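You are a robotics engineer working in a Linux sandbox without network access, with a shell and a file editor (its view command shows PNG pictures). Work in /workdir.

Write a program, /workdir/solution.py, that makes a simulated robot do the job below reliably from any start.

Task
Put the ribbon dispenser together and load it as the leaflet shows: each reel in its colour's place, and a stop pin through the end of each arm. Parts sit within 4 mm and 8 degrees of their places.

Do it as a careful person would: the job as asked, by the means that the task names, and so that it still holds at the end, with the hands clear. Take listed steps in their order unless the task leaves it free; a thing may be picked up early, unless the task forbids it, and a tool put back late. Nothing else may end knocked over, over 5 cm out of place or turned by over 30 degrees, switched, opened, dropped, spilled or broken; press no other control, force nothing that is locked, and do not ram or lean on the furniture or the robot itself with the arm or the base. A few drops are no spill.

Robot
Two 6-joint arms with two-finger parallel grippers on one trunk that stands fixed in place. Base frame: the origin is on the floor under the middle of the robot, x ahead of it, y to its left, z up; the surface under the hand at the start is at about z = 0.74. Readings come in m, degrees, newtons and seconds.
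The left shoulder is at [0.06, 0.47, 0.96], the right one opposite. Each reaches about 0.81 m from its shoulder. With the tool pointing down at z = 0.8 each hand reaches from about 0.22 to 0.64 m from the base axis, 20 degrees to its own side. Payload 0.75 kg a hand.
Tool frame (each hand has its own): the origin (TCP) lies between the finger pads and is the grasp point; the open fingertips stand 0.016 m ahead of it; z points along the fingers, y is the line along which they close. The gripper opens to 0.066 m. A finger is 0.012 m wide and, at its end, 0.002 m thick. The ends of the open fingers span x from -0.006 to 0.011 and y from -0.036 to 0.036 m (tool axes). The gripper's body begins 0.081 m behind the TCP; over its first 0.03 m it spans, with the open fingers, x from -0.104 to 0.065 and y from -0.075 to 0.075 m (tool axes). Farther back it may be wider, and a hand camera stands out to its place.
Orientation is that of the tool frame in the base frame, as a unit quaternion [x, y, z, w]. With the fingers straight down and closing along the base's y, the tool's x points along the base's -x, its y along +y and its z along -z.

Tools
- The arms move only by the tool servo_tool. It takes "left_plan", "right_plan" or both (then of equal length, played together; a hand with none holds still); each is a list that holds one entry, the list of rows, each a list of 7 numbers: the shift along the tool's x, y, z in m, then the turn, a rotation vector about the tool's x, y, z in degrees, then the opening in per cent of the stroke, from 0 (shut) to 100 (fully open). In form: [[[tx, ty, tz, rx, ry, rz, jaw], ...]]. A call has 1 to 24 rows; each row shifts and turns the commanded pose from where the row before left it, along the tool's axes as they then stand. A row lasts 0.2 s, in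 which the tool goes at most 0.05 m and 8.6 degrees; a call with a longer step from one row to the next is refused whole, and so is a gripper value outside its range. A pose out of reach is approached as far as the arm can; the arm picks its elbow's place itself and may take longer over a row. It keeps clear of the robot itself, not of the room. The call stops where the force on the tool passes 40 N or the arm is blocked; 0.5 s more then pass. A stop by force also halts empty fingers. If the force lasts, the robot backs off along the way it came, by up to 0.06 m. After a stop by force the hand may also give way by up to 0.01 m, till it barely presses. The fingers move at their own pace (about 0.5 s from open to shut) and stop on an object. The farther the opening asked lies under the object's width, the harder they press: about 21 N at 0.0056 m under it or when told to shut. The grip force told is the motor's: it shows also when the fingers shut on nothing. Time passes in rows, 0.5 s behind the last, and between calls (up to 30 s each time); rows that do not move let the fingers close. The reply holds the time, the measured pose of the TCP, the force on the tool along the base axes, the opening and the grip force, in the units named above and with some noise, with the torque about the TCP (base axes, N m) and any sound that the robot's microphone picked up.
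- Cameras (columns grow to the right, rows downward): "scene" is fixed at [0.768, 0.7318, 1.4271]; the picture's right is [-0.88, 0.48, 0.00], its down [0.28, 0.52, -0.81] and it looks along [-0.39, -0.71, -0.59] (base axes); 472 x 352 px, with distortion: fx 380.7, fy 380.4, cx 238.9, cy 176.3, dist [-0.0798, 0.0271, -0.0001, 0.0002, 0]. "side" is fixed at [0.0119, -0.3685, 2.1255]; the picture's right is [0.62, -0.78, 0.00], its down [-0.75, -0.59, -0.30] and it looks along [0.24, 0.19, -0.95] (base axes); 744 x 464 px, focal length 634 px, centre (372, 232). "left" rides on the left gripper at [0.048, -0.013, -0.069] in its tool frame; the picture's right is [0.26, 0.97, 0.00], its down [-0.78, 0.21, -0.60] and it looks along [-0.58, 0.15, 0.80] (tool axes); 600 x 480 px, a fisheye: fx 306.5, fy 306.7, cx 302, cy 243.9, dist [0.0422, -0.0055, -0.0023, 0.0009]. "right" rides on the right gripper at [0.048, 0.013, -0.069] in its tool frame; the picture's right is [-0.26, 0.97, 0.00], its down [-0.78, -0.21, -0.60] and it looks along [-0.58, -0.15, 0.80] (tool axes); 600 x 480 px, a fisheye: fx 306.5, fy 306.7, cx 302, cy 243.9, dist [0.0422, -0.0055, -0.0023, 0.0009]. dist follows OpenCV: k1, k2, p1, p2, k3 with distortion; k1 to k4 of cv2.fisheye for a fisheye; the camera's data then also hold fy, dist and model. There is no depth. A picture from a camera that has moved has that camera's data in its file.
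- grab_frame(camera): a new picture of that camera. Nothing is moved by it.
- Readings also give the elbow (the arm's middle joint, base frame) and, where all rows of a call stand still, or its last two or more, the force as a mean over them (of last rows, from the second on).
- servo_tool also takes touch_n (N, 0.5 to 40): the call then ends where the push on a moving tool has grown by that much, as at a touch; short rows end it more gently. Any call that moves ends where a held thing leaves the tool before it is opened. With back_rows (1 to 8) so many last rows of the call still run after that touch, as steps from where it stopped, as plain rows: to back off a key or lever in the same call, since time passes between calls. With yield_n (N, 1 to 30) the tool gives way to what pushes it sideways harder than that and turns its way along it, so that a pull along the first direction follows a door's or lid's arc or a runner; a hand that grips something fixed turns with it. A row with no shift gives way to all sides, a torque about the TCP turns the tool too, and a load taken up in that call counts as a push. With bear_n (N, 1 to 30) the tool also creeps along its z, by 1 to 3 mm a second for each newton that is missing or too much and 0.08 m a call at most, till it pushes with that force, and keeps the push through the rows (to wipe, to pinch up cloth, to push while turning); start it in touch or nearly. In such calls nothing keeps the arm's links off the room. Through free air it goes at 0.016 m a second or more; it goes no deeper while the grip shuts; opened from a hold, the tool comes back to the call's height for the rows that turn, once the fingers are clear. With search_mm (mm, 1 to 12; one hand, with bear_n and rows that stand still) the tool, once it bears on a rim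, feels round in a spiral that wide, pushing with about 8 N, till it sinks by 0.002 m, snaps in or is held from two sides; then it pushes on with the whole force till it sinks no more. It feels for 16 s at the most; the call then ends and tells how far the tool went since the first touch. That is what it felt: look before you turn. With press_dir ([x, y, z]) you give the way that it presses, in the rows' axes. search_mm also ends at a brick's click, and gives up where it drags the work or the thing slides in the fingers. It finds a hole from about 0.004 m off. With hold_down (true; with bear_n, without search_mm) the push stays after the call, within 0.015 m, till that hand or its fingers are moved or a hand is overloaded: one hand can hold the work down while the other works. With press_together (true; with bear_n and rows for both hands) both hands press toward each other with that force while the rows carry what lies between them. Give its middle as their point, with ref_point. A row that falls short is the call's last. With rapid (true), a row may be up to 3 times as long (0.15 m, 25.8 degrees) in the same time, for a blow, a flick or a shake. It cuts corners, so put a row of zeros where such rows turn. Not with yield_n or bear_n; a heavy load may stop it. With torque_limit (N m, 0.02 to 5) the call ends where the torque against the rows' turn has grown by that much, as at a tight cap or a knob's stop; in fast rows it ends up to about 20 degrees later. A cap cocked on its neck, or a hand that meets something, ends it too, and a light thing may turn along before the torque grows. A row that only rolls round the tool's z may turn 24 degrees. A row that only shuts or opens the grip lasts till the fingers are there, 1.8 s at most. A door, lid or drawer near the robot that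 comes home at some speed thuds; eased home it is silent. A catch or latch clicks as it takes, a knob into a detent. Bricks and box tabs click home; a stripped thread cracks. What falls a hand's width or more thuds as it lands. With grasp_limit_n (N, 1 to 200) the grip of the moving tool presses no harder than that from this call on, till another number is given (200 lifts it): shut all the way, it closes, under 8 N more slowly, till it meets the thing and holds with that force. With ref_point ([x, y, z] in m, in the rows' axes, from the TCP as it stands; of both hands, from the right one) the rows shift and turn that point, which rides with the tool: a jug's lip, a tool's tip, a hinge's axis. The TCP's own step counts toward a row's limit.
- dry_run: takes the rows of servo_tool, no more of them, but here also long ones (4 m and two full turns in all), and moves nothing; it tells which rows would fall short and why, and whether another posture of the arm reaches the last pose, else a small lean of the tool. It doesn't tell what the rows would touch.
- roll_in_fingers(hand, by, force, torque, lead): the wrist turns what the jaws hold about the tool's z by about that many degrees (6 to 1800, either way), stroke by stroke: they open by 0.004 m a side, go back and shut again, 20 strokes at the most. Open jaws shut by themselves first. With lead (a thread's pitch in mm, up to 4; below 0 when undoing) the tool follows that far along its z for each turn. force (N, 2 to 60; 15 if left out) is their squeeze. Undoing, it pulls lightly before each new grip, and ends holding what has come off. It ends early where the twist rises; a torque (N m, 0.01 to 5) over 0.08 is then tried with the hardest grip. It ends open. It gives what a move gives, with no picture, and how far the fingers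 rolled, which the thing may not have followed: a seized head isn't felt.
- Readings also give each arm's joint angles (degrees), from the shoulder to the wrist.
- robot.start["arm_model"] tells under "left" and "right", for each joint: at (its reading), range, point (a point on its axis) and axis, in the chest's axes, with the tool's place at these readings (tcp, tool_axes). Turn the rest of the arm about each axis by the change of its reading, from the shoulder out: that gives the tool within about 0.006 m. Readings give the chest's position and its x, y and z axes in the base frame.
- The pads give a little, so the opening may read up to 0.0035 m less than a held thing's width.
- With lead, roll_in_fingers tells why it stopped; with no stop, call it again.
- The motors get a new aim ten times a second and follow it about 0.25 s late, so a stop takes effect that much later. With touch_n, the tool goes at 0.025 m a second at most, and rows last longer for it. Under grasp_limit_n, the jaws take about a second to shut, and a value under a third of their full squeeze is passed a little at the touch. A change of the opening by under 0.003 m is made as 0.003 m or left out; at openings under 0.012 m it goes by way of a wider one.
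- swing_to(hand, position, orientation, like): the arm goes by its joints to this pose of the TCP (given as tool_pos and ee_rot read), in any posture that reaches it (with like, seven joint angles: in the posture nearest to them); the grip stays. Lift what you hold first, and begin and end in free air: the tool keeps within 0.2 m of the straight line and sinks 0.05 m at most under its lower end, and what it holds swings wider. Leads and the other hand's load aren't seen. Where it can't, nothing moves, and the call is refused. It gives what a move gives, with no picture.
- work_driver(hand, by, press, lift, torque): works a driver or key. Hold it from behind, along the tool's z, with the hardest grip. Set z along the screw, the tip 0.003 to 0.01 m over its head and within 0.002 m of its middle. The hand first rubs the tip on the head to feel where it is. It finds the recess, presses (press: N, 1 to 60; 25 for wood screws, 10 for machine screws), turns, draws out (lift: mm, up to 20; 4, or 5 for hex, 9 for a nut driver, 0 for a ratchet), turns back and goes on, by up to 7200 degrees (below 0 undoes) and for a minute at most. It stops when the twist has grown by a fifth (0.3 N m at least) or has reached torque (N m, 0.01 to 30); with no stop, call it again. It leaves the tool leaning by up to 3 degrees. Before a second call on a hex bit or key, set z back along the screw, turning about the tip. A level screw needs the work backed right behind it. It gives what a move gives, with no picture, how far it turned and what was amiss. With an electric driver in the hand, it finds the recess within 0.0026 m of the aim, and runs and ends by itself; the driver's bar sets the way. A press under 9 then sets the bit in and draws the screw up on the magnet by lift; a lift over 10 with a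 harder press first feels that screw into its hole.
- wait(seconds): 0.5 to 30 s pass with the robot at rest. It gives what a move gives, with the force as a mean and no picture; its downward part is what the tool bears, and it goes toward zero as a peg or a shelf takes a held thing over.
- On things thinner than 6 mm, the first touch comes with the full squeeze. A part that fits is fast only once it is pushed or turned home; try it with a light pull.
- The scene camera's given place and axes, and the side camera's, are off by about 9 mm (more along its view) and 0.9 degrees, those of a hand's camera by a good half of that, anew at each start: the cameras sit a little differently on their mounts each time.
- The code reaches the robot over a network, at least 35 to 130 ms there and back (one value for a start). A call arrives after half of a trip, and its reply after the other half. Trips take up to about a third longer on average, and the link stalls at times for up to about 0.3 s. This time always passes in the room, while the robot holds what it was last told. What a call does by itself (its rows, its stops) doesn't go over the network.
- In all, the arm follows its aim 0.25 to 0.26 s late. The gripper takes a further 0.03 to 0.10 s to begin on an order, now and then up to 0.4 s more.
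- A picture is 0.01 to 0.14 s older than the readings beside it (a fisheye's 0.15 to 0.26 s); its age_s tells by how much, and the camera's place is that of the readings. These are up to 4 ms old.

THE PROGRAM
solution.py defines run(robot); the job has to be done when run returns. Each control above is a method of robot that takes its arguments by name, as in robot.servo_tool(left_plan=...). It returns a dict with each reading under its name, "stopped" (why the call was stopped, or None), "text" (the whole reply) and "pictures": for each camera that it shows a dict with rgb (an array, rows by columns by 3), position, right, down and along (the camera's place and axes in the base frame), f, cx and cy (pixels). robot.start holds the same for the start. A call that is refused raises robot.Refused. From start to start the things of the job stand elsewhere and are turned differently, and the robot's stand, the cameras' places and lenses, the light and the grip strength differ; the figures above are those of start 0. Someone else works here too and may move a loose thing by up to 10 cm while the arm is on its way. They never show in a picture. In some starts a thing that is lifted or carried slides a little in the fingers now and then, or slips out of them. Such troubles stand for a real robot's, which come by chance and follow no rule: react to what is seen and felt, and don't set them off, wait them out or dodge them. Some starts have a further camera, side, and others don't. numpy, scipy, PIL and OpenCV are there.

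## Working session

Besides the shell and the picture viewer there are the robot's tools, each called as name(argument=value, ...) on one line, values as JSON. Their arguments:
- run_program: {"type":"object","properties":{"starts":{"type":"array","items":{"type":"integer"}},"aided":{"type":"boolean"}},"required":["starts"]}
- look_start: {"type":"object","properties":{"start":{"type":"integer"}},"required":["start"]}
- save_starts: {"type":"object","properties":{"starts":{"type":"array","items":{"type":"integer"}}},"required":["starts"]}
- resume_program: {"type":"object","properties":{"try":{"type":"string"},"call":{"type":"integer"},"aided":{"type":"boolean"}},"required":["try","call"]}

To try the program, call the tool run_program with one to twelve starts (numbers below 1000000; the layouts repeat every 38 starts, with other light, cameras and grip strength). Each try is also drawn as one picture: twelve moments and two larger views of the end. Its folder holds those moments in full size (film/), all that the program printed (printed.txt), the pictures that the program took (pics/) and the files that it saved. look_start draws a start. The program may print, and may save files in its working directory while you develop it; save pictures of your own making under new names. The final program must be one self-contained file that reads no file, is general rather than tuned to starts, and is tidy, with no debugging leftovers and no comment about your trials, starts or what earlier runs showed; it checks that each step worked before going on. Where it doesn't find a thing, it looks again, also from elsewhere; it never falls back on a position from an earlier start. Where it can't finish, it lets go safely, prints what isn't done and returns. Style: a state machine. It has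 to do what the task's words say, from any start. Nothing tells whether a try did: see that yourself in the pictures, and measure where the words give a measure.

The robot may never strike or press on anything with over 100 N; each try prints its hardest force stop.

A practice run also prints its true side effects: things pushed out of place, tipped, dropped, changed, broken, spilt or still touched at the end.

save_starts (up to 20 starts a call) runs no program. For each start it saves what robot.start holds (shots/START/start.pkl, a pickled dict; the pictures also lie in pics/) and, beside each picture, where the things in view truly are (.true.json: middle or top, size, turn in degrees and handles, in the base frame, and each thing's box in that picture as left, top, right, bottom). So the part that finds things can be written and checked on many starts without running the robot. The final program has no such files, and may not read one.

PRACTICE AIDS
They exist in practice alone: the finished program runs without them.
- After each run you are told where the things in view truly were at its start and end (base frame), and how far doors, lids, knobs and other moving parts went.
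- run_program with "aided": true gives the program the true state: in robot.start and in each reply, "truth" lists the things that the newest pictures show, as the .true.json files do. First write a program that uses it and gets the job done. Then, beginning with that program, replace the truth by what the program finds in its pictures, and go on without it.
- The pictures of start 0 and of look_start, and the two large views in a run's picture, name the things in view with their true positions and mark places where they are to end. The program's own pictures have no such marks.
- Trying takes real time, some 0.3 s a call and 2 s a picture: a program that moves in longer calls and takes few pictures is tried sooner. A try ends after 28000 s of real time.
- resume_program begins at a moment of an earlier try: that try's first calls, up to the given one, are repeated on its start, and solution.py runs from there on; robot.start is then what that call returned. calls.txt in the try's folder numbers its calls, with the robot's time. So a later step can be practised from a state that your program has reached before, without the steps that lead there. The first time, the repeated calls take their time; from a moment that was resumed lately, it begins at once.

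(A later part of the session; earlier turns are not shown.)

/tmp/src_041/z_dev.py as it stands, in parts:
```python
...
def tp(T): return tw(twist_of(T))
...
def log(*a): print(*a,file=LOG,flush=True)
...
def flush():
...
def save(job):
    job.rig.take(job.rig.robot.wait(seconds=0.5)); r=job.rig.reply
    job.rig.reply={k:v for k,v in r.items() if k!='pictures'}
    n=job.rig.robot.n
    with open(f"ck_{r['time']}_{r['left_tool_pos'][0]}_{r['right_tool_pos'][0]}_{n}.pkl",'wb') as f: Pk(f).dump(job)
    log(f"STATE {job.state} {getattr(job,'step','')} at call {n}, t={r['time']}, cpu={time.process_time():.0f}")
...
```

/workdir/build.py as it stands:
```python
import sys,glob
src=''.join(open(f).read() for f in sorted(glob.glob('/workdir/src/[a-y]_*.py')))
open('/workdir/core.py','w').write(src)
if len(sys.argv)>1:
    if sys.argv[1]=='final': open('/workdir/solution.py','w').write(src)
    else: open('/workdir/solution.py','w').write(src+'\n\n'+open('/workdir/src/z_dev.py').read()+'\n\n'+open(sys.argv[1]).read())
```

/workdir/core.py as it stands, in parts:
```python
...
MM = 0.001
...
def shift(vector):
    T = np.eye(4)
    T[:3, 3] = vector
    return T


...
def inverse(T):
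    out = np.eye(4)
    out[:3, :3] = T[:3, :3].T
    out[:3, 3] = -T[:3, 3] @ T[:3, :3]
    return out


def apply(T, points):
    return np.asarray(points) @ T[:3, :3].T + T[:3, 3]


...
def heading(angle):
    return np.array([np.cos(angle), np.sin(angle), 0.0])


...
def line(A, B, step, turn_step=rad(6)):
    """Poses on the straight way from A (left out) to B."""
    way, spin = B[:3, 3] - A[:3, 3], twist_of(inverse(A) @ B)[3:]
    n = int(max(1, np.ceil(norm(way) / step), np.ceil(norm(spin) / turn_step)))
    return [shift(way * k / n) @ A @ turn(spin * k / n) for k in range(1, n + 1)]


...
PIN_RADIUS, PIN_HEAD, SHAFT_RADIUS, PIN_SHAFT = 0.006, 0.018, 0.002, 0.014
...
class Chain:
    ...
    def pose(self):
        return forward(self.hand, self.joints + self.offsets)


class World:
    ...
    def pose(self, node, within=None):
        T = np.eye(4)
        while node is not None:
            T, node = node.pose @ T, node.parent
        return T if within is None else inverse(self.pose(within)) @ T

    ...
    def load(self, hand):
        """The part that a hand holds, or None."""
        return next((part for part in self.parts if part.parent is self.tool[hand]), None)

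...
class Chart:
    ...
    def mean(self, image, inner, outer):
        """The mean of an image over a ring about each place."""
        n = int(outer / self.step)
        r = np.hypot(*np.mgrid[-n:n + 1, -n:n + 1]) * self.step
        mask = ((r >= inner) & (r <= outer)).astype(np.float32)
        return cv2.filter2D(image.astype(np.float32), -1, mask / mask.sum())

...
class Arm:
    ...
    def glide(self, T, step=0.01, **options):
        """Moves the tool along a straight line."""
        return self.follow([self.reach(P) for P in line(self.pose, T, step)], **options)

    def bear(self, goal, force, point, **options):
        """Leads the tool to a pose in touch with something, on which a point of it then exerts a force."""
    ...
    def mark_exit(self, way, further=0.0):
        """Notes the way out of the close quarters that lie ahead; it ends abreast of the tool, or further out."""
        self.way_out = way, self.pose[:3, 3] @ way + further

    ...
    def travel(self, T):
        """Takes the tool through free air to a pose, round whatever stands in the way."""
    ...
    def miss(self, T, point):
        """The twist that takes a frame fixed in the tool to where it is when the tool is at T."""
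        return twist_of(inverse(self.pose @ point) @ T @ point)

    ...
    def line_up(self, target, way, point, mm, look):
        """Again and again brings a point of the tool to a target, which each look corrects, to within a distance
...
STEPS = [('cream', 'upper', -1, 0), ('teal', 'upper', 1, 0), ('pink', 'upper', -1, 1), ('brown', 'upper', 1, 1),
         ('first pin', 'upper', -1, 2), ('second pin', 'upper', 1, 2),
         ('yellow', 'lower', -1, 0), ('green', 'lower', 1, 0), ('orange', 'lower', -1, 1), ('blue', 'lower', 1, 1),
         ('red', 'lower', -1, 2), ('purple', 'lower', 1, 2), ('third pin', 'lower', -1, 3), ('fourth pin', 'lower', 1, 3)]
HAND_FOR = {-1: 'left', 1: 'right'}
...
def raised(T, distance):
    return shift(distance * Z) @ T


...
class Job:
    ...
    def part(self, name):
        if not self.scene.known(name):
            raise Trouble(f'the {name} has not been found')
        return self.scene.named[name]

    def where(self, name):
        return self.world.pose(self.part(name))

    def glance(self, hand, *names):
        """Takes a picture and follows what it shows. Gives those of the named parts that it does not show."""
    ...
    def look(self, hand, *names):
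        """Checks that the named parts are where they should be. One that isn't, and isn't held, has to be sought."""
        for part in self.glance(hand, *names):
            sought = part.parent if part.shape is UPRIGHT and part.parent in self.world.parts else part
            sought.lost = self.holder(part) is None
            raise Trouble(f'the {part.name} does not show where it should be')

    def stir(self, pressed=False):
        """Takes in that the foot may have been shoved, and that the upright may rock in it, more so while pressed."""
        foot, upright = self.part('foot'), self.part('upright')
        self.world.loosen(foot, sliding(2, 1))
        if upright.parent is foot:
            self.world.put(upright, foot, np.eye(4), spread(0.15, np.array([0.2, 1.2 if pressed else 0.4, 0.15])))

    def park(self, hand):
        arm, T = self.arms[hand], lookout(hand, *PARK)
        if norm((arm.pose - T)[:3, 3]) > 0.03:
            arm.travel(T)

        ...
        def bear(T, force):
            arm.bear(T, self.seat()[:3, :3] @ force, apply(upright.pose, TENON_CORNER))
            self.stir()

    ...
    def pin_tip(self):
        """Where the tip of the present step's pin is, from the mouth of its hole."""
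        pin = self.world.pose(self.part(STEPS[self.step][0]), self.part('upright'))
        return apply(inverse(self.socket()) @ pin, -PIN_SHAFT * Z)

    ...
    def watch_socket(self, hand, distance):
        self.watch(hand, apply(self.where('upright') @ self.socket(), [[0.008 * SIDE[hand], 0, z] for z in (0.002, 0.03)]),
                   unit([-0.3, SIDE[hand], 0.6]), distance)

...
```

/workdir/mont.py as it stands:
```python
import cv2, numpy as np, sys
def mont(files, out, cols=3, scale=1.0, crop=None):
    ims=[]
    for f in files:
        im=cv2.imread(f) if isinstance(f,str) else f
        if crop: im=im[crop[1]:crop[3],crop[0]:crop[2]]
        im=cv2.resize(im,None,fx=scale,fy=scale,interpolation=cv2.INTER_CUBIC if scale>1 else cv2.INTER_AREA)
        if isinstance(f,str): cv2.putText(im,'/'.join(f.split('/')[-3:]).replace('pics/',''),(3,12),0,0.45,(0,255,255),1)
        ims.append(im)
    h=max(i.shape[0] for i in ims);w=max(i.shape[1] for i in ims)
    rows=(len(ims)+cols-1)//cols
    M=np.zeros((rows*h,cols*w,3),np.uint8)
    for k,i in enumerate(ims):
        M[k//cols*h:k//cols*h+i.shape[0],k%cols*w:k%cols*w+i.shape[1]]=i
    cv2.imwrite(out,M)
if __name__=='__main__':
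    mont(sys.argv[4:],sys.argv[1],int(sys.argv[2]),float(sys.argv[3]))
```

```bash
cd /workdir && cat > pre.py <<'E'
import re,sys,glob,numpy as np
from PIL import Image,ImageDraw
np.set_printoptions(suppress=True,precision=2,linewidth=200)
def vec(l,k=0): return np.array(re.findall(r'\[([^\]]*)\]',l)[k].split(),float)
D={4:[],5:[],12:[],13:[]}
for run in sys.argv[1:]:
  for f in sorted(glob.glob(f'runs/{run}_start*/log.txt')):
    st=None;n=0
    for l in open(f):
        if l.startswith('STATE'):
            p=l.split(); st=int(p[2]) if p[1]=='fit_pin' else None; n=0
        elif st is not None and 'lined' in l: miss=vec(l)
        elif st is not None and l.startswith('tried'):
            r=vec(l); pr=0.3*np.sqrt(max(n-1,0))*np.array([np.cos(2.4*n),np.sin(2.4*n)]); n+=1
            a=pr-np.array([miss[1],-miss[0]])
            D[st].append((*a,*r,f))
im=Image.new('RGB',(1000,1000),'white'); d=ImageDraw.Draw(im)
for k,(st,L) in enumerate(D.items()):
    cx,cy=250+500*(k%2),250+500*(k//2); s=170
    for r in (0.5,1.0): d.ellipse([cx-r*s,cy-r*s,cx+r*s,cy+r*s],outline='gray')
    d.line([cx-240,cy,cx+240,cy],fill='gray'); d.line([cx,cy-240,cx,cy+240],fill='gray'); d.text((cx-240,cy-240),str(st),fill='black')
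    A=np.array([x[:5] for x in L]); ok=A[:,4]<-1.7
    for x,o in zip(A,ok):
        d.ellipse([cx+x[0]*s-4,cy-x[1]*s-4,cx+x[0]*s+4,cy-x[1]*s+4],fill='green' if o else 'red')
    print(st,len(A),ok.mean().round(2),'ok pre',A[ok,:2].mean(0),A[ok,:2].std(0),'fail pre',A[~ok,:2].mean(0),'post-pre ok',(A[ok,2:4]-A[ok,:2]).mean(0),(A[ok,2:4]-A[ok,:2]).std(0),'fail',(A[~ok,2:4]-A[~ok,:2]).mean(0),(A[~ok,2:4]-A[~ok,:2]).std(0))
im.save('v/a.png')
E
python3 pre.py 040 042 046
```

```text
4 29 0.83 ok pre [-0.03 -0.16] [0.39 0.29] fail pre [-0.1   0.19] post-pre ok [-0.01  0.21] [0.53 0.33] fail [-0.13  0.08] [0.79 0.38]
5 46 0.63 ok pre [0.01 0.03] [0.26 0.3 ] fail pre [0.17 0.1 ] post-pre ok [ 0.01 -0.05] [0.32 0.35] fail [ 0.4  -0.41] [0.42 0.45]
12 39 0.56 ok pre [-0.09  0.19] [0.27 0.24] fail pre [-0.1  -0.18] post-pre ok [-0.04 -0.15] [0.45 0.35] fail [-0.09 -0.09] [0.27 0.41]
13 75 0.28 ok pre [-0.12 -0.04] [0.25 0.31] fail pre [-0.1   0.07] post-pre ok [ 0.62 -0.21] [0.3  0.38] fail [ 0.76 -0.04] [0.36 0.47]
```

View /workdir/v/a.png

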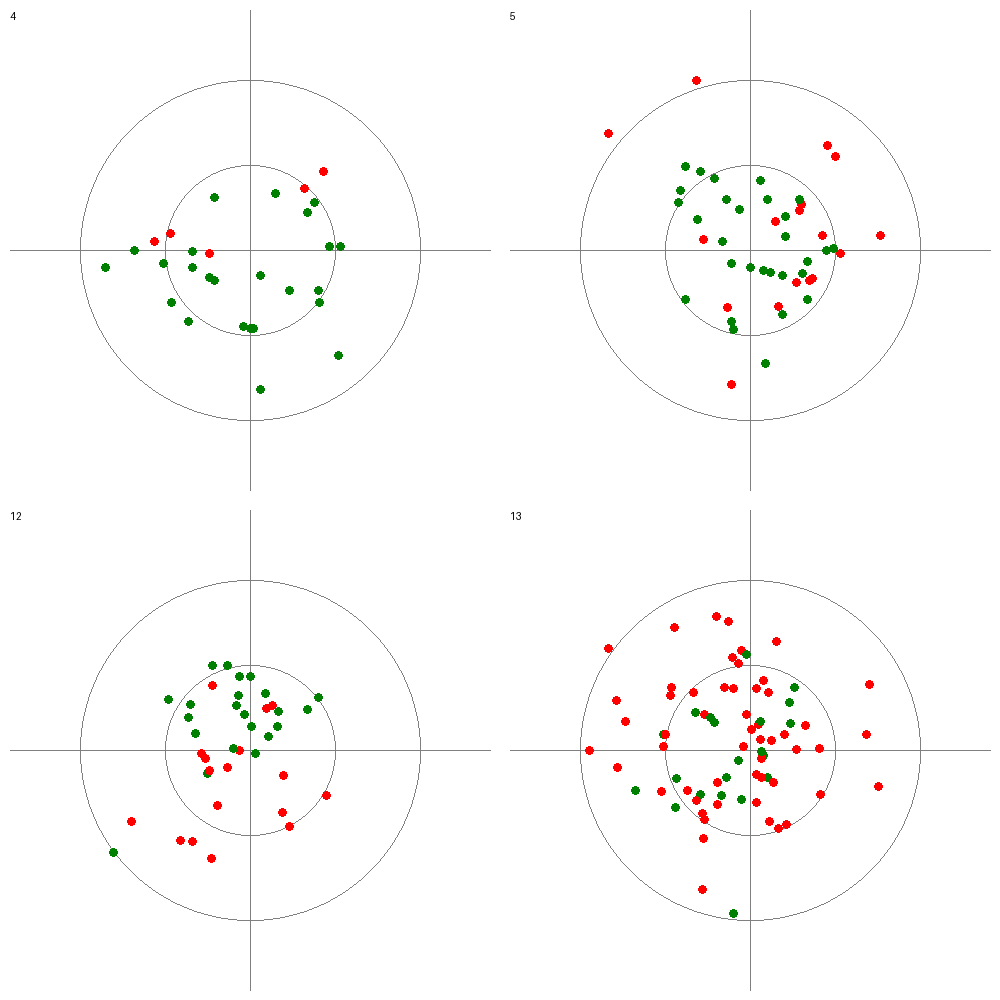

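```bash
cd /workdir && awk '/STATE fit_pin 13 at call 891/{f=1} /STATE fit_pin 13 at call 1022/{f=0} f' runs/046_start31/log.txt | cut -c1-170 | head -90
```

```text
STATE fit_pin 13 at call 891, t=1328.8, cpu=125
   [892] 1329.8 servo r n=2  p=[0.2784, -0.0914, 0.8694] F=[2.8, 4.1, -1.7] w=0.0112  
  view 894 r foot:0.87/12/0 upright:0.41/27/2 fourth pin:0.76/29/0 fourth pin:0.76/29/0 purple:0.29/25/1 second pin:0.47/9/5 blue:0.75/4/2 brown:0.17/6/0 upright:0.41/27/
   [895] 1333.5 servo r n=8  p=[0.2796, -0.0909, 0.8518] F=[1.2, 0.8, 1.6] w=0.0112  
    lined [-0.77  0.6  -3.58] [-0.99  0.45 -1.85]
  view 897 r foot:0.80/11/0 foot:0.80/11/0 upright:0.26/17/3 fourth pin:0.75/29/0 fourth pin:0.73/29/0 purple:0.34/21/4 upright:0.26/17/3
   [898] 1337.7 servo r n=9  p=[0.2783, -0.0905, 0.8466] F=[0.2, -0.3, 3.6] w=0.0112  
    lined [0.36 0.1  2.18] [-0.95  0.52 -1.09]
  view 900 r foot:0.89/10/1 upright:0.60/16/2 fourth pin:0.75/29/0 fourth pin:0.70/29/0 purple:0.84/17/2
   [901] 1340.5 servo r n=4  p=[0.2783, -0.0893, 0.8451] F=[-0.5, -1.1, 5.9] w=0.0112  
tried [ 0.55 -0.1  -1.1 ]
  view 903 r foot:0.91/10/0 upright:0.54/16/2 fourth pin:0.73/25/0 fourth pin:0.73/25/0 purple:0.92/17/2 upright:0.54/16/0
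   [904] 1344.9 servo r n=10  p=[0.2795, -0.0882, 0.8503] F=[0.2, 0.4, 2.0] w=0.0112  
    lined [-0.16 -0.07  0.95] [-0.94  0.61 -0.83]
  view 906 r foot:0.88/10/0 upright:0.48/16/0 fourth pin:0.68/29/0 fourth pin:0.68/29/0 fourth pin:0.68/29/0 purple:0.81/19/0 upright:0.43/16/0
   [907] 1348.4 servo r n=5  p=[0.2786, -0.0881, 0.8464] F=[0.7, -2.9, 4.7] w=0.0112  
tried [ 0.53  0.4  -0.89]
  view 909 r foot:0.93/9/0 upright:0.55/16/1 fourth pin:0.74/26/0 fourth pin:0.74/26/0 purple:0.81/16/1 upright:0.51/16/1
   [910] 1352.7 servo r n=9  p=[0.2794, -0.0883, 0.8509] F=[0.7, 0.7, 3.0] w=0.0112  
    lined [0.78 0.85 0.84] [-0.89  0.67 -0.85]
  view 912 r foot:0.89/10/0 upright:0.39/16/1 fourth pin:0.73/29/0 fourth pin:0.73/29/0 purple:0.82/18/0 upright:0.46/16/0
   [913] 1356.8 servo r n=9  p=[0.2796, -0.0873, 0.8512] F=[0.6, 0.2, 2.5] w=0.0112  
    lined [ 0.3  -0.25  0.18] [-0.99  0.57 -0.89]
  view 915 r foot:0.87/10/1 upright:0.53/16/2 fourth pin:0.66/29/0 fourth pin:0.66/29/0 fourth pin:0.66/29/0 purple:0.80/20/1 upright:0.53/16/1
   [916] 1360.0 servo r n=5  p=[0.2783, -0.0874, 0.8471] F=[0.4, -2.4, 5.3] w=0.0112  
tried [ 0.55  0.39 -0.97]
  view 918 r foot:0.89/9/0 upright:0.70/16/1 fourth pin:0.76/28/0 fourth pin:0.76/28/0 purple:0.73/17/0
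   [919] 1364.2 servo r n=9  p=[0.2778, -0.0882, 0.8501] F=[0.5, 0.7, 1.7] w=0.0112  
    lined [1.08 0.75 1.31] [-0.73  0.72 -0.62]
  view 921 r foot:0.89/10/0 upright:0.64/16/1 fourth pin:0.68/29/0 fourth pin:0.73/29/0 fourth pin:0.75/29/0 purple:0.78/18/0
   [922] 1368.4 servo r n=9  p=[0.2778, -0.0875, 0.8513] F=[0.5, 1.2, 2.2] w=0.0112  
    lined [1.05 0.15 0.23] [-0.45  0.73 -0.67]
  view 924 r foot:0.82/10/0 upright:0.64/16/0 fourth pin:0.75/29/0 fourth pin:0.75/29/0 purple:0.79/19/0 red:1.00/3/0
   [925] 1372.4 servo r n=9  p=[0.2779, -0.0878, 0.8511] F=[0.7, 0.7, 2.4] w=0.0112  
    lined [0.87 0.37 0.49] [-0.23  0.82 -0.63]
  view 927 r foot:0.84/10/0 upright:0.65/16/0 fourth pin:0.68/29/0 fourth pin:0.68/29/0 fourth pin:0.68/29/0 purple:0.76/19/0 red:1.00/3/1
   [928] 1376.5 servo r n=9  p=[0.2789, -0.0883, 0.8507] F=[1.1, 0.4, 2.0] w=0.0112  
    lined [-0.04  0.8   0.88] [-0.32  1.08 -0.45]
  view 930 r foot:0.84/10/0 upright:0.57/16/0 fourth pin:0.66/29/0 fourth pin:0.66/29/0 fourth pin:0.66/29/0 purple:0.82/18/0
   [931] 1380.5 servo r n=9  p=[0.2791, -0.0873, 0.8512] F=[0.3, 0.5, 2.3] w=0.0112  
    lined [-0.19 -0.07  0.37] [-0.41  1.   -0.43]
  view 933 r foot:0.80/10/0 foot:0.80/10/0 upright:0.57/16/1 fourth pin:0.75/29/0 fourth pin:0.73/29/0 purple:0.77/19/1
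   [934] 1383.8 servo r n=5  p=[0.279, -0.0871, 0.847] F=[-0.4, -1.3, 4.9] w=0.0112  
tried [ 0.85 -0.06 -1.15]
  view 936 r foot:0.93/9/0 upright:0.56/16/1 fourth pin:0.78/27/0 fourth pin:0.78/27/0 purple:0.81/17/0
   [937] 1387.9 servo r n=9  p=[0.2791, -0.0885, 0.8504] F=[-0.4, -1.5, 1.3] w=0.0112  
    lined [0.24 0.31 1.07] [-0.35  1.04 -0.23]
  view 939 r foot:0.85/10/0 upright:0.68/16/2 fourth pin:0.70/29/0 fourth pin:0.73/29/0 purple:0.88/19/1
   [940] 1391.9 servo r n=9  p=[0.2795, -0.0874, 0.8516] F=[0.3, 0.2, 2.3] w=0.0112  
    lined [-0.26 -0.91 -0.15] [-0.48  0.78 -0.3 ]
  view 942 r foot:0.84/10/1 upright:0.65/17/0 fourth pin:0.68/29/0 fourth pin:0.68/29/0 fourth pin:0.68/29/0 purple:0.75/20/1
   [943] 1396.2 servo r n=9  p=[0.2793, -0.0886, 0.8511] F=[0.9, -0.1, 2.0] w=0.0112  
    lined [-0.11  0.55  0.38] [-0.56  0.88 -0.26]
  view 945 r foot:0.90/10/0 upright:0.53/16/0 fourth pin:0.70/29/0 fourth pin:0.70/29/0 purple:0.83/19/0 upright:0.53/16/0
   [946] 1400.1 servo r n=9  p=[0.2793, -0.0884, 0.8515] F=[0.5, 0.7, 2.2] w=0.0112  
    lined [-0.01  0.27 -0.14] [-0.64  0.93 -0.36]
  view 948 r foot:0.90/10/0 upright:0.65/16/0 fourth pin:0.75/29/0 fourth pin:0.77/29/0 purple:0.72/19/0
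   [949] 1403.3 servo r n=5  p=[0.2792, -0.0878, 0.8466] F=[1.1, 0.5, 3.8] w=0.0112  
tried [ 0.5  -0.35 -0.91]
  view 951 r foot:0.88/9/0 upright:0.47/16/1 fourth pin:0.74/26/0 fourth pin:0.74/26/0 purple:0.86/16/0 upright:0.47/16/1
   [952] 1407.5 servo r n=9  p=[0.2792, -0.0876, 0.8516] F=[0.1, 1.4, 2.6] w=0.0112  
    lined [ 0.64  0.38 -0.1 ] [-0.54  0.99 -0.56]
  view 954 r foot:0.88/10/0 upright:0.48/16/1 fourth pin:0.70/29/0 fourth pin:0.70/29/0 purple:0.81/19/0 upright:0.48/16/0
   [955] 1411.6 servo r n=9  p=[0.2796, -0.0881, 0.8518] F=[0.4, 0.7, 2.2] w=0.0112  
    lined [0.76 0.78 0.55] [-0.56  1.2  -0.71]
  view 957 r foot:0.93/10/0 upright:0.53/16/0 fourth pin:0.68/29/0 fourth pin:0.68/29/0 fourth pin:0.68/29/0 purple:0.83/19/0 upright:0.53/16/0
   [958] 1415.6 servo r n=9  p=[0.2791, -0.0861, 0.8515] F=[1.5, -0.1, 1.7] w=0.0112  
    lined [ 0.72 -0.91  0.1 ] [-0.42  0.83 -0.82]
  view 960 r foot:0.92/10/2 upright:0.66/17/2 fourth pin:0.70/29/0 fourth pin:0.68/29/0 purple:0.80/20/1
   [961] 1419.6 servo r n=9  p=[0.2793, -0.0874, 0.8508] F=[1.4, 0.6, 2.4] w=0.0112  
    lined [0.38 0.38 0.67] [-0.36  0.94 -0.64]
  view 963 r foot:0.88/10/1 upright:0.63/16/1 fourth pin:0.75/29/0 fourth pin:0.75/29/0 purple:0.83/19/0
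   [964] 1422.7 servo r n=5  p=[0.2794, -0.0868, 0.8469] F=[-0.2, -4.1, 5.7] w=0.0112  
tried [ 0.72 -0.4  -1.34]
  view 966 r foot:0.88/9/0 upright:0.52/16/1 fourth pin:0.74/26/0 fourth pin:0.77/26/0 purple:0.89/17/0 upright:0.52/16/1
   [967] 1426.9 servo r n=9  p=[0.2792, -0.0873, 0.8508] F=[0.8, 0.6, 2.5] w=0.0112  
    lined [-0.67 -0.34  0.77] [-0.6   0.82 -0.61]
  view 969 r foot:0.92/10/0 upright:0.63/16/2 fourth pin:0.73/29/0 fourth pin:0.73/29/0 purple:0.84/19/0
   [970] 1431.3 servo r n=9  p=[0.2778, -0.0874, 0.8519] F=[0.3, 0.8, 1.8] w=0.0112  
    lined [ 0.59 -0.18 -0.36] [-0.43  0.72 -0.79]
  view 972 r foot:0.88/11/0 upright:0.68/17/1 fourth pin:0.70/29/0 fourth pin:0.73/29/0 purple:0.77/19/0 red:1.00/4/1
   [973] 1435.4 servo r n=9  p=[0.2784, -0.0874, 0.8524] F=[1.3, 0.0, 2.7] w=0.0112  
    lined [ 0.14  0.02 -0.74] [-0.44  0.66 -1.1 ]
  view 975 r foot:0.84/10/0 upright:0.53/17/0 fourth pin:0.70/29/0 fourth pin:0.70/29/0 purple:0.72/19/0 upright:0.56/17/0
   [976] 1438.5 servo r n=5  p=[0.2782, -0.087, 0.8469] F=[0.1, -3.9, 7.6] w=0.0112  
tried [ 0.56  0.23 -1.17]
  view 978 r foot:0.88/9/0 upright:0.58/16/1 fourth pin:0.80/27/0 fourth pin:0.78/27/0 purple:0.79/17/1 red:1.00/3/1
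   [979] 1442.6 servo r n=9  p=[0.2794, -0.0876, 0.8498] F=[0.3, 0.0, 2.2] w=0.0112  
    lined [ 0.46 -0.31  1.66] [-0.45  0.51 -0.77]
  view 981 r foot:0.86/10/0 upright:0.55/16/1 fourth pin:0.73/29/0 fourth pin:0.73/29/0 purple:0.80/18/1
```

```bash
cd /workdir && python3 sh.py cols=2 sc=0.6 046_start31:906 046_start31:909 046_start26:$(awk '/STATE fit_pin 13/{f=1} f&&/^tried/{getline; print $2; exit}' runs/046_start26/log.txt) 046_start33:$(awk '/STATE fit_pin 13/{f=1} f&&/^tried/{getline; print $2; exit}' runs/046_start33/log.txt) && cat sh.py
```

```text
import sys,glob,cv2
from mont import mont
# usage: sh.py [cols= sc= crop=] RUN:n RUN:n n ...   (RUN like 033_start8 or 033)
a=sys.argv[1:]; crop=None; sc=0.42; cols=3; ims=[]
for x in a:
    if '=' in x:
        k,v=x.split('=')
        if k=='crop': crop=[int(t) for t in v.split(',')]
        if k=='sc': sc=float(v)
        if k=='cols': cols=int(v)
        continue
    if ':' in x: r,x=x.split(':'); d=sorted(glob.glob('/workdir/runs/%s'%r)+glob.glob('/workdir/runs/%s_*'%r))[-1]
    im=cv2.imread(f'{d}/o{int(x):04d}.jpg')
    if crop: im=im[crop[1]:crop[3],crop[0]:crop[2]].copy()
    cv2.putText(im,x,(5,30),0,1,(0,255,255),2); ims.append(im)
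mont(ims,'/workdir/v/a.png',min(cols,len(ims)),sc)
```

View /workdir/v/a.png

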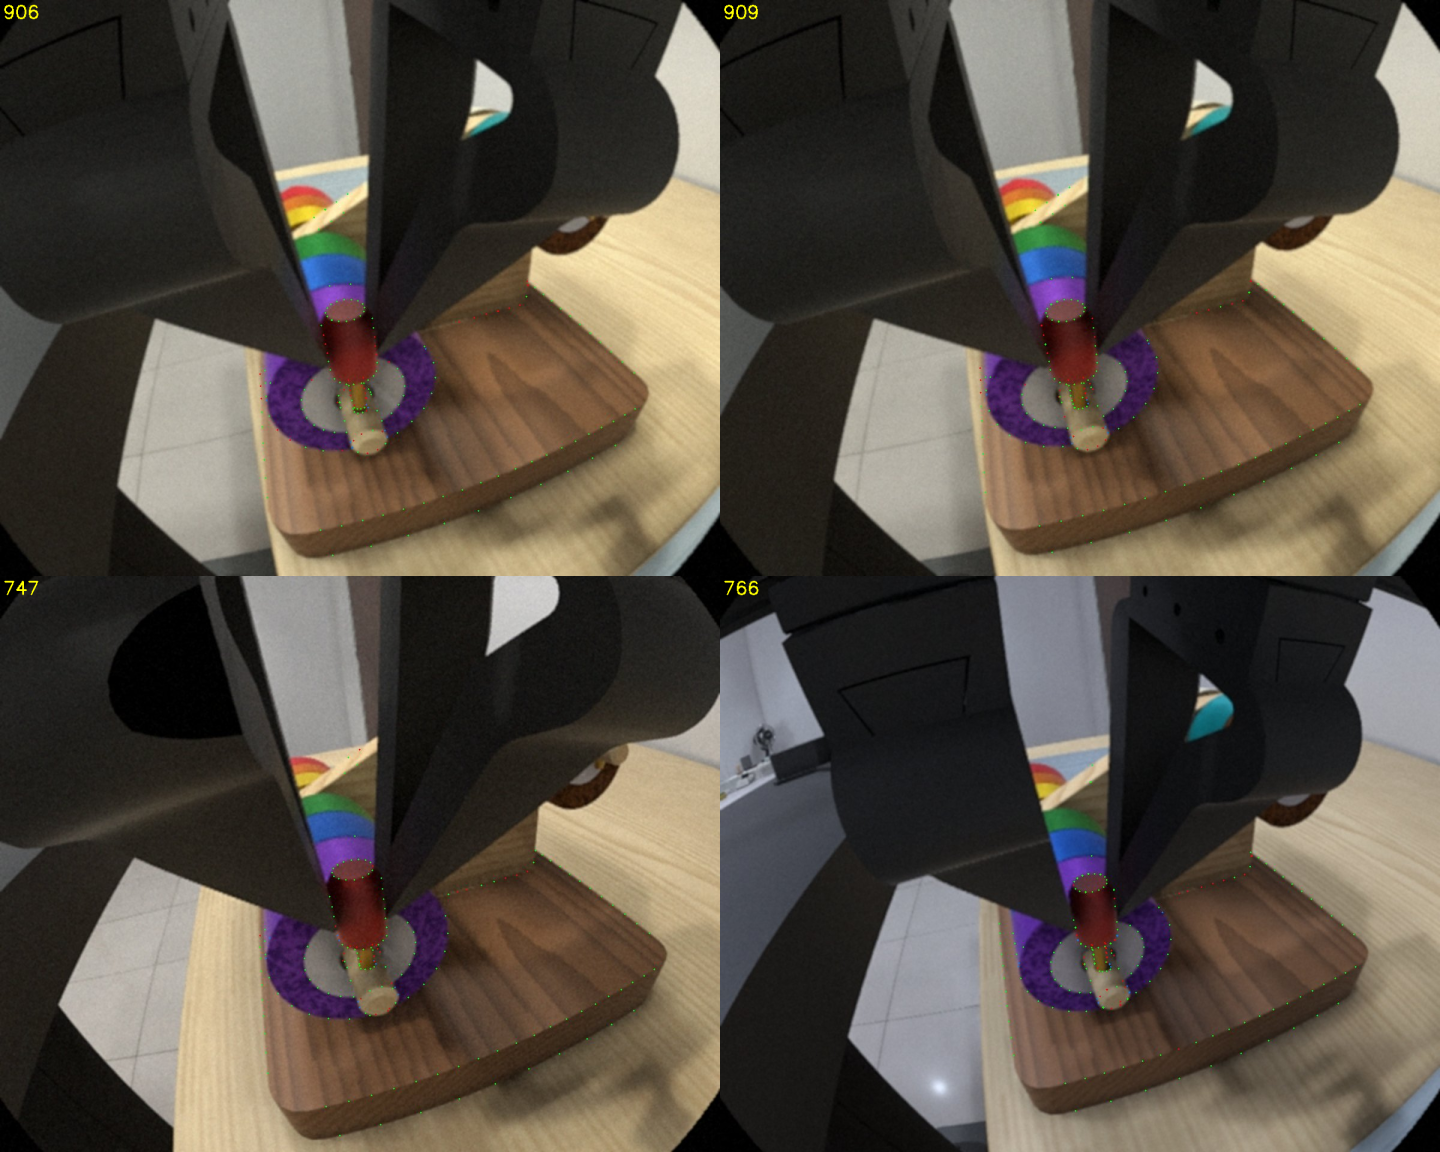

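```bash
cd /workdir && cp exp.py exp_plain.py && cat > exp.py <<'E'
def run(robot):
    self=job=load(robot)
    name, _, side, _ = STEPS[self.step]
    arm, pin, upright, socket = self.arms['right'], self.part(name), self.part('upright'), self.socket()
    def at(aside, height):
        return self.where('upright') @ socket @ shift(aside + (height + PIN_SHAFT) * Z) @ inverse(pin.pose)
    def tip():
        if side < 0:
            self.glance('right', name)
        self.look(HAND_FOR[side], 'upright', name)
        return self.pin_tip()
    try:
        self.park('left')
        arm.travel(at(0 * Z, 0.025))
        if side < 0:
            self.watch_socket('left', 0.12)
        tip()
        arm.mark_exit(Z)
        for short in arm.line_up(lambda n: at(0.0006*heading(2.4*n), 0.0025), -Z, apply(pin.pose, -PIN_SHAFT * Z), 0.5, tip):
            pre=self.pin_tip()
            arm.run(0, short + 0.005)
            self.stir(pressed=True)
            reached = tip()
            log('@@ pre',(pre*1000).round(2),'tried', (reached * 1000).round(2),tp(upright.pose)[4])
            first=-np.sign(reached[1]+0.0002)
            for d in (first*Y,-first*Y,X,-X):
                if reached[2]<-0.004: break
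                R=(self.where('upright')@socket)[:3,:3]
                arm.bear(shift(R@(0.0007*d-0.002*Z))@arm.pose, R@(1.0*d-2*Z), apply(pin.pose,-PIN_SHAFT*Z))
                self.stir(pressed=True); reached=tip()
                log('@@    rub',d,(reached*1000).round(2),tp(upright.pose)[4],tp(self.where('foot'))[[0,1,5]])
            arm.glide(raised(arm.pose,0.004-reached[2]),step=0.002,free=False)
            self.stir(); tip()
    except Exception:
        flush(); log(traceback.format_exc())
    flush()
E
python3 build.py exp.py && python3 -c "import solution;print('ok')"
```

```text
ok
```

resume_program(try="046_start31", call=746)

```text
start 31: the program ran to its end; ended at 1438 s after 252 calls; force stops 0; side effects: rr pin1 is still touched; picture: runs/047_start31/film.png
truly, at the start (base frame, m): dispenser foot middle [0.455, 0.054, 0.754], turned 17.0 degrees; dispenser upright middle [0.494, 0.356, 0.81], turned -96.0 degrees; ribbon reel middle [0.393, 0.452, 0.77], turned -96.0 degrees; ribbon reel middle [0.307, -0.371, 0.77], turned -90.0 degrees; ribbon reel middle [0.346, 0.386, 0.77], turned -91.0 degrees; ribbon reel middle [0.391, -0.371, 0.77], turned -90.0 degrees; ribbon reel middle [0.293, 0.289, 0.77], turned -96.0 degrees; ribbon reel middle [0.307, -0.199, 0.77], turned -90.0 degrees; ribbon reel middle [0.31, 0.46, 0.77], turned -96.0 degrees; ribbon reel middle [0.376, 0.281, 0.77], turned -96.0 degrees; ribbon reel middle [0.412, -0.285, 0.77], turned -9.0 degrees; ribbon reel middle [0.391, -0.199, 0.77], turned -90.0 degrees; stop pin middle [0.53, -0.21, 0.761], turned -90.0 degrees; stop pin middle [0.53, -0.26, 0.761], turned -90.0 degrees; stop pin middle [0.53, -0.31, 0.761], turned -90.0 degrees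; stop pin middle [0.53, -0.36, 0.761], turned -90.0 degrees
truly, at the end (base frame, m): dispenser foot middle [0.34, 0.001, 0.754], turned 85.0 degrees; dispenser upright middle [0.34, 0.001, 0.814], turned -95.0 degrees; ribbon reel middle [0.292, 0.026, 0.81], turned 175.0 degrees; ribbon reel middle [0.294, 0.051, 0.81], turned -5.0 degrees; ribbon reel middle [0.296, 0.076, 0.81], turned 175.0 degrees; ribbon reel middle [0.289, -0.017, 0.81], turned -5.0 degrees; ribbon reel middle [0.287, -0.042, 0.81], turned -5.0 degrees; ribbon reel middle [0.285, -0.067, 0.81], turned -4.0 degrees; ribbon reel middle [0.391, 0.018, 0.855], turned 175.0 degrees; ribbon reel middle [0.393, 0.043, 0.855], turned 175.0 degrees; ribbon reel middle [0.388, -0.025, 0.855], turned 176.0 degrees; ribbon reel middle [0.386, -0.05, 0.855], turned -5.0 degrees; stop pin middle [0.385, -0.071, 0.864], turned -4.0 degrees; stop pin middle [0.283, -0.09, 0.834], turned 6.0 degrees; stop pin middle [0.395, 0.064, 0.864], turned 17.0 degrees; stop pin middle [0.297, 0.098, 0.819], turned 26.0 degrees
```

```bash
cd /workdir && grep -E "^@@|Trace|Error" runs/047_start31/log.txt | cut -c1-140
```

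```text
@@ pre [ 0.22 -0.15  1.3 ] tried [ 0.71 -0.09 -0.81] 0.35
@@    rub [-0. -1. -0.] [ 1.35 -1.12 -1.06] 0.76 [338.59   2.67 -93.94]
@@    rub [0. 1. 0.] [ 0.55 -1.15 -0.89] 1.61 [338.52   2.81 -94.02]
@@    rub [1. 0. 0.] [ 0.97 -1.09 -0.85] 1.49 [338.6    2.88 -93.97]
@@    rub [-1. -0. -0.] [-0.02 -1.14 -0.86] 1.87 [338.74   3.11 -94.04]
@@ pre [-0.69  0.31  2.15] tried [-0.01  0.85 -0.45] 0.81
@@    rub [-0. -1. -0.] [-0.94 -1.37 -2.71] 0.0 [338.85   2.83 -94.05]
@@    rub [0. 1. 0.] [-0.15 -0.94 -0.6 ] 1.87 [338.97   2.87 -94.03]
@@    rub [1. 0. 0.] [ 0.61 -1.   -0.95] 1.33 [338.63   3.08 -93.93]
@@    rub [-1. -0. -0.] [ 0.46 -1.01 -0.93] 1.79 [338.73   3.01 -93.97]
@@ pre [-0.29 -0.7   1.82] tried [ 0.38 -0.64 -0.9 ] 0.61
@@    rub [0. 1. 0.] [ 0.19 -0.54 -0.76] 1.5 [339.1    3.06 -94.  ]
@@    rub [-0. -1. -0.] [ 0.6  -1.15 -0.95] 1.49 [339.11   3.19 -93.95]
@@    rub [1. 0. 0.] [ 0.86 -1.12 -0.76] 1.51 [339.16   3.33 -93.91]
@@    rub [-1. -0. -0.] [ 0.75 -1.05 -0.86] 1.82 [339.15   3.23 -93.98]
@@ pre [-0.05  0.65  1.64] tried [ 0.51  0.21 -0.75] -0.04
@@    rub [-0. -1. -0.] [ 0.92 -1.28 -0.8 ] 1.16 [339.07   3.29 -93.89]
@@    rub [0. 1. 0.] [ 0.66 -1.62 -0.47] 1.85 [338.95   3.34 -93.9 ]
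@@    rub [1. 0. 0.] [-0.08 -1.78 -2.94] 0.0 [339.1    3.57 -93.96]
@@    rub [-1. -0. -0.] [ 0.7  -1.79 -0.32] 2.07 [339.13   3.42 -93.96]
@@ pre [-0.82  0.25  2.84] tried [ 0.14  0.35 -0.49] 0.68
@@    rub [-0. -1. -0.] [ 0.34 -1.03 -0.87] 1.17 [339.08   3.84 -93.92]
@@    rub [0. 1. 0.] [ 0.44 -0.86 -0.93] 1.74 [339.3    3.55 -94.01]
@@    rub [1. 0. 0.] [ 0.71 -0.95 -0.96] 1.3 [339.29   3.85 -93.97]
@@    rub [-1. -0. -0.] [ 0.53 -0.95 -0.85] 1.79 [339.12   3.98 -93.92]
@@ pre [-0.   -0.58  1.58] tried [ 0.83 -0.24 -0.87] -0.04
@@    rub [0. 1. 0.] [ 0.34  0.1  -0.83] 1.33 [339.09   4.07 -93.96]
@@    rub [-0. -1. -0.] [ 0.55 -1.02 -0.95] 1.43 [339.45   3.82 -94.07]
@@    rub [1. 0. 0.] [ 0.76 -1.05 -0.96] 1.34 [339.53   4.08 -94.01]
@@    rub [-1. -0. -0.] [ 0.66 -1.02 -0.76] 1.89 [339.43   4.01 -94.04]
@@ pre [-0.37  0.27  2.05] tried [ 0.47  0.53 -0.73] 0.13
@@    rub [-0. -1. -0.] [ 0.74 -1.17 -0.81] 1.12 [339.44   4.16 -93.95]
@@    rub [0. 1. 0.] [ 0.53 -0.9  -0.91] 1.82 [339.35   4.18 -94.04]
@@    rub [1. 0. 0.] [ 0.88 -0.98 -0.96] 1.45 [339.74   4.42 -93.95]
@@    rub [-1. -0. -0.] [ 0.53 -1.03 -0.8 ] 1.96 [339.62   4.35 -94.1 ]
@@ pre [-0.58 -0.21  2.06] tried [ 0.59 -0.67 -1.01] 0.29
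@@    rub [0. 1. 0.] [ 0.36 -0.35 -0.76] 1.33 [339.25   4.36 -94.02]
@@    rub [-0. -1. -0.] [ 0.66 -1.01 -0.81] 1.44 [339.35   4.45 -94.04]
@@    rub [1. 0. 0.] [ 0.85 -1.06 -0.95] 1.38 [339.59   4.51 -94.01]
@@    rub [-1. -0. -0.] [ 0.33 -0.98 -0.82] 1.87 [339.51   4.58 -93.98]
@@ pre [ 0.4  -0.2   2.31] tried [ 0.55  0.09 -0.8 ] 0.29
@@    rub [-0. -1. -0.] [ 0.5  -4.12 -0.35] 1.36 [339.65   4.58 -94.06]
@@    rub [0. 1. 0.] [-0.06 -3.46 -0.61] 1.75 [339.74   4.49 -94.02]
@@    rub [1. 0. 0.] [ 0.22 -3.61 -0.72] 1.4 [339.57   4.68 -93.96]
@@    rub [-1. -0. -0.] [ 0.07 -3.84 -0.81] 1.74 [339.59   4.52 -93.99]
@@ pre [-0.73  0.27  2.74] tried [ 0.49  0.53 -0.88] 0.27
@@    rub [-0. -1. -0.] [ 0.63 -0.81 -1.08] 0.79 [339.55   4.89 -94.06]
@@    rub [0. 1. 0.] [ 0.39 -0.74 -0.77] 1.71 [339.56   4.73 -94.06]
@@    rub [1. 0. 0.] [ 0.72 -0.64 -1.01] 1.35 [339.72   4.92 -94.08]
@@    rub [-1. -0. -0.] [ 0.16 -0.58 -0.81] 1.85 [339.81   5.05 -94.11]
```

```bash
cd /workdir && cat >> pre.py <<'E'
for st,L in D.items():
    print(st)
    by={}
    for x in L: by.setdefault(x[5][5:16],[]).append(x[:5])
    for k,v in by.items():
        if len(v)>1 and len(v)<15: print('  ',k,' | '.join('%.1f %.1f > %.1f %.1f %.1f'%tuple(t) for t in v))
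E
python3 pre.py 040 042 046 | cut -c1-330
```

```text
4 29 0.83 ok pre [-0.03 -0.16] [0.39 0.29] fail pre [-0.1   0.19] post-pre ok [-0.01  0.21] [0.53 0.33] fail [-0.13  0.08] [0.79 0.38]
5 46 0.63 ok pre [0.01 0.03] [0.26 0.3 ] fail pre [0.17 0.1 ] post-pre ok [ 0.01 -0.05] [0.32 0.35] fail [ 0.4  -0.41] [0.42 0.45]
12 39 0.56 ok pre [-0.09  0.19] [0.27 0.24] fail pre [-0.1  -0.18] post-pre ok [-0.04 -0.15] [0.45 0.35] fail [-0.09 -0.09] [0.27 0.41]
13 75 0.28 ok pre [-0.12 -0.04] [0.25 0.31] fail pre [-0.1   0.07] post-pre ok [ 0.62 -0.21] [0.3  0.38] fail [ 0.76 -0.04] [0.36 0.47]
4
   042_start24 -0.2 -0.0 > -0.7 -0.2 -0.6 | 0.3 0.2 > -0.1 0.1 -3.6
   042_start28 -0.6 0.1 > 0.4 -0.1 -1.7 | -0.5 0.1 > -1.2 0.5 0.5 | -0.4 -0.4 > 0.3 0.1 -2.2
   046_start31 0.3 0.4 > 0.9 -0.0 0.4 | -0.0 -0.5 > 0.7 0.2 -2.6
   046_start33 0.4 0.5 > -0.6 1.1 -0.1 | 0.4 0.3 > 0.7 0.3 -2.2
5
   040_start19 0.3 0.3 > 0.7 0.7 -0.1 | -0.3 0.5 > -0.2 0.1 -3.6
   040_start21 -0.4 -0.3 > -0.2 -0.3 -1.7 | 0.4 -0.2 > 0.4 -1.1 -0.0 | -0.1 -0.3 > -0.1 -0.4 -1.7 | 0.5 0.6 > 0.2 -0.6 0.0 | -0.4 0.3 > -0.4 -0.3 -1.9
   042_start14 -0.1 -0.1 > -0.4 0.1 -2.4 | -0.3 0.2 > -0.1 -0.3 -2.4
   046_start31 0.3 0.2 > 0.6 0.2 0.3 | -0.1 0.2 > 0.0 0.1 -3.0
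12
   040_start12 0.5 -0.3 > 0.2 0.2 -1.2 | 0.2 -0.5 > -0.2 0.0 -1.3 | 0.2 -0.1 > 0.9 0.4 0.2 | 0.1 0.2 > -0.0 0.3 -1.7 | -0.8 -0.6 > -0.2 0.3 -3.6
   040_start21 -0.4 -0.5 > -0.3 -0.3 -0.7 | -0.1 0.3 > -0.6 0.2 -2.7
   040_start9/ -0.3 -0.5 > -0.5 -0.7 -0.7 | -0.2 0.4 > -0.5 -0.4 -0.8 | -0.2 -0.6 > -0.3 -0.7 -0.7 | -0.1 0.5 > -0.4 0.0 -2.8
   042_start22 -0.1 0.0 > 0.1 0.2 -1.5 | -0.4 0.2 > -0.1 0.1 -2.5
   042_start23 0.2 -0.4 > -0.5 -0.4 -0.5 | -0.2 -0.1 > -0.3 -1.1 -0.3 | -0.3 -0.0 > -0.5 -0.1 -0.8 | -0.2 0.5 > 0.2 0.0 -2.3
   042_start24 -0.3 -0.1 > -0.3 -0.3 -0.7 | 0.0 0.1 > -0.5 0.2 -2.1
   042_start25 -0.1 -0.1 > -0.1 -0.3 -0.7 | 0.1 0.3 > 0.1 0.0 -1.5 | -0.2 -0.3 > -0.5 -0.8 -0.2 | 0.2 0.2 > -0.6 0.1 -3.2
   046_start36 -0.7 -0.4 > -0.7 -0.6 -0.1 | -0.1 0.0 > -0.2 -0.2 -3.8
13
   040_start21 -0.5 0.0 > 0.4 -0.3 -1.2 | -0.3 0.2 > 0.2 -0.5 -3.3
   040_start6/ 0.1 0.1 > 0.8 0.1 -1.7 | 0.1 -0.0 > 0.5 0.2 -2.8
   040_start7/ 0.1 -0.1 > 0.5 -0.3 -1.2 | -0.4 -0.2 > 0.8 -0.6 -1.3 | 0.2 -0.4 > 0.2 -1.7 -0.4 | 0.2 0.2 > 0.3 -0.2 -2.5
   042_start14 -0.3 -0.4 > 0.8 -1.0 -0.9 | -0.4 -0.2 > 0.5 -0.6 -2.4
   042_start23 -0.1 0.5 > 0.3 -1.1 -0.4 | -0.5 0.1 > 0.5 -0.4 -2.1
   042_start28 -0.5 0.3 > 1.1 -0.3 -1.6 | 0.2 0.1 > 0.7 -0.2 -1.1 | 0.1 -0.0 > 0.5 -0.2 -3.4
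   046_start29 -0.1 0.4 > 0.5 0.1 -0.2 | -0.2 0.2 > 0.5 -0.2 -2.5
   046_start32 0.1 -0.2 > 0.7 -0.0 -1.2 | -0.0 0.6 > 0.3 -0.2 -1.8
   046_start33 -0.5 0.4 > 0.9 0.7 -0.6 | 0.0 0.4 > 1.3 0.7 -0.6 | -0.2 -0.3 > 0.6 -0.2 -1.0 | 0.2 0.6 > 1.3 0.6 -0.4 | -0.7 -0.2 > 0.5 -0.3 -2.7
   046_start34 -0.2 -0.2 > 0.8 -0.1 -1.3 | -0.2 0.2 > 0.6 -0.1 -3.9
   046_start35 0.1 0.3 > 0.7 0.1 -0.9 | -0.2 -0.3 > 0.2 -0.4 -3.1
```

```bash
cd /workdir && python3 sh.py cols=3 sc=1.6 crop=470,540,720,800 046_start31:906 046_start31:909 046_start31:915 046_start31:918 046_start26:744 046_start26:747
```

```text
(no output)
```

View /workdir/v/a.png

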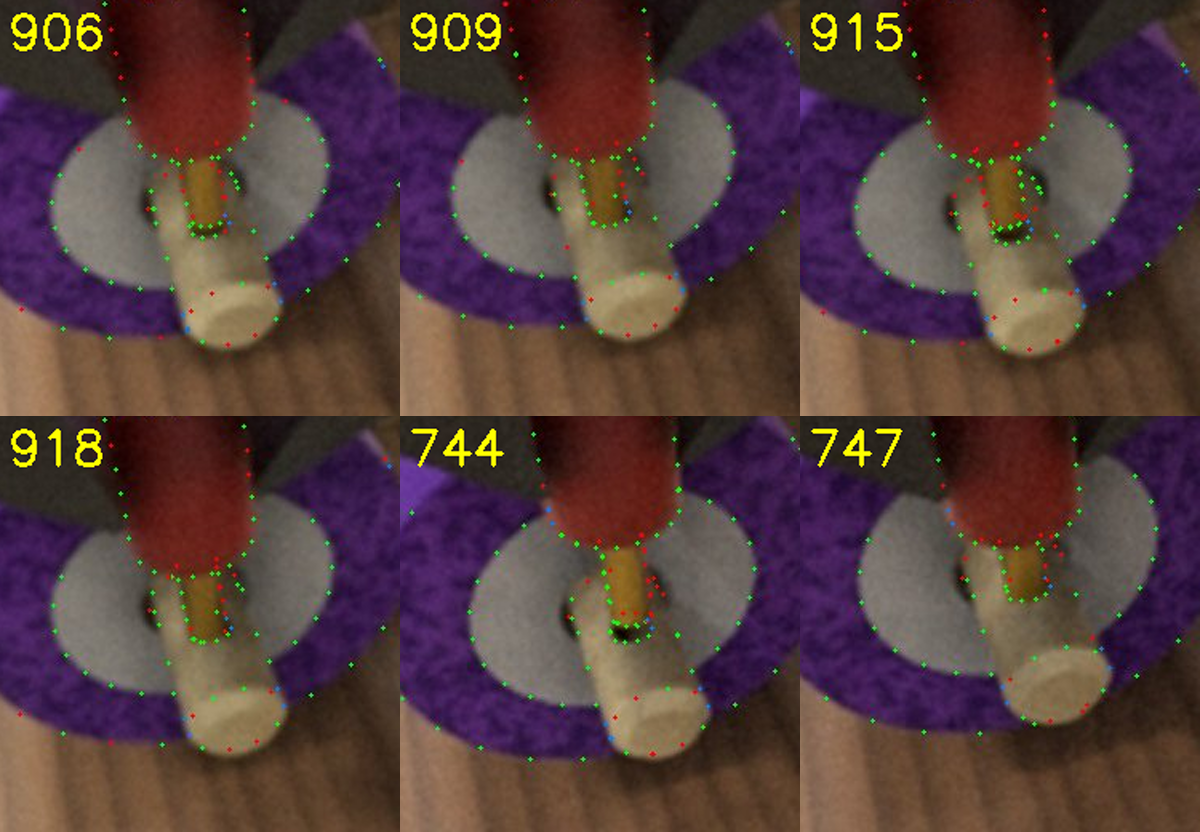

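```bash
cd /workdir && python3 - <<'E'
s=open('exp.py').read()
a=s.index("        for short in arm.line_up"); b=s.index("    except Exception")
s=s[:a]+'''        for xs in ([1.0,1.0,0.6,0.6,1.4,1.4,-1.2,-1.2,0.8,0.8,0],[0.3,0.3,-0.6,-0.6,1.0,1.0,0.6,0.6,1.8,1.8,0]):
          for short in arm.line_up(lambda n: at(np.array([xs[n],-0.15,0])*MM, 0.0025), -Z, apply(pin.pose, -PIN_SHAFT * Z), 0.35, tip):
            pre=self.pin_tip()
            arm.run(0, short + 0.006)
            self.stir(pressed=True)
            reached = tip()
            log('@@ pre',(pre*1000).round(2),'tried', (reached * 1000).round(2),tp(upright.pose)[4],tp(inverse(socket) @ self.world.pose(pin, upright))[3:5])
            self.stir()
'''+s[b:]
open('exp.py','w').write(s)
E
python3 build.py exp.py && python3 -c "import solution;print('ok')"
```

```text
ok
```

resume_program(try="046_start31", call=746)

```text
start 31: the program ran to its end; ended at 1523 s after 285 calls; force stops 0; side effects: rr pin1 is still touched; picture: runs/048_start31/film.png
truly, at the start (base frame, m): dispenser foot middle [0.455, 0.054, 0.754], turned 17.0 degrees; dispenser upright middle [0.494, 0.356, 0.81], turned -96.0 degrees; ribbon reel middle [0.393, 0.452, 0.77], turned -96.0 degrees; ribbon reel middle [0.307, -0.371, 0.77], turned -90.0 degrees; ribbon reel middle [0.346, 0.386, 0.77], turned -91.0 degrees; ribbon reel middle [0.391, -0.371, 0.77], turned -90.0 degrees; ribbon reel middle [0.293, 0.289, 0.77], turned -96.0 degrees; ribbon reel middle [0.307, -0.199, 0.77], turned -90.0 degrees; ribbon reel middle [0.31, 0.46, 0.77], turned -96.0 degrees; ribbon reel middle [0.376, 0.281, 0.77], turned -96.0 degrees; ribbon reel middle [0.412, -0.285, 0.77], turned -9.0 degrees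; ribbon reel middle [0.391, -0.199, 0.77], turned -90.0 degrees; stop pin middle [0.53, -0.21, 0.761], turned -90.0 degrees; stop pin middle [0.53, -0.26, 0.761], turned -90.0 degrees; stop pin middle [0.53, -0.31, 0.761], turned -90.0 degrees; stop pin middle [0.53, -0.36, 0.761], turned -90.0 degrees
truly, at the end (base frame, m): dispenser foot middle [0.338, -0.002, 0.754], turned 86.0 degrees; dispenser upright middle [0.338, -0.003, 0.814], turned -94.0 degrees; ribbon reel middle [0.29, 0.023, 0.811], turned 175.0 degrees; ribbon reel middle [0.292, 0.048, 0.811], turned -11.0 degrees; ribbon reel middle [0.294, 0.073, 0.812], turned 176.0 degrees; ribbon reel middle [0.287, -0.02, 0.81], turned -4.0 degrees; ribbon reel middle [0.285, -0.045, 0.809], turned -6.0 degrees; ribbon reel middle [0.283, -0.07, 0.809], turned -4.0 degrees; ribbon reel middle [0.39, 0.014, 0.856], turned 176.0 degrees; ribbon reel middle [0.391, 0.039, 0.856], turned 176.0 degrees; ribbon reel middle [0.386, -0.029, 0.855], turned -178.0 degrees; ribbon reel middle [0.384, -0.054, 0.854], turned -5.0 degrees; stop pin middle [0.383, -0.075, 0.862], turned -4.0 degrees; stop pin middle [0.282, -0.089, 0.83], turned 5.0 degrees; stop pin middle [0.393, 0.06, 0.865], turned 18.0 degrees; stop pin middle [0.295, 0.094, 0.821], turned 26.0 degrees
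```

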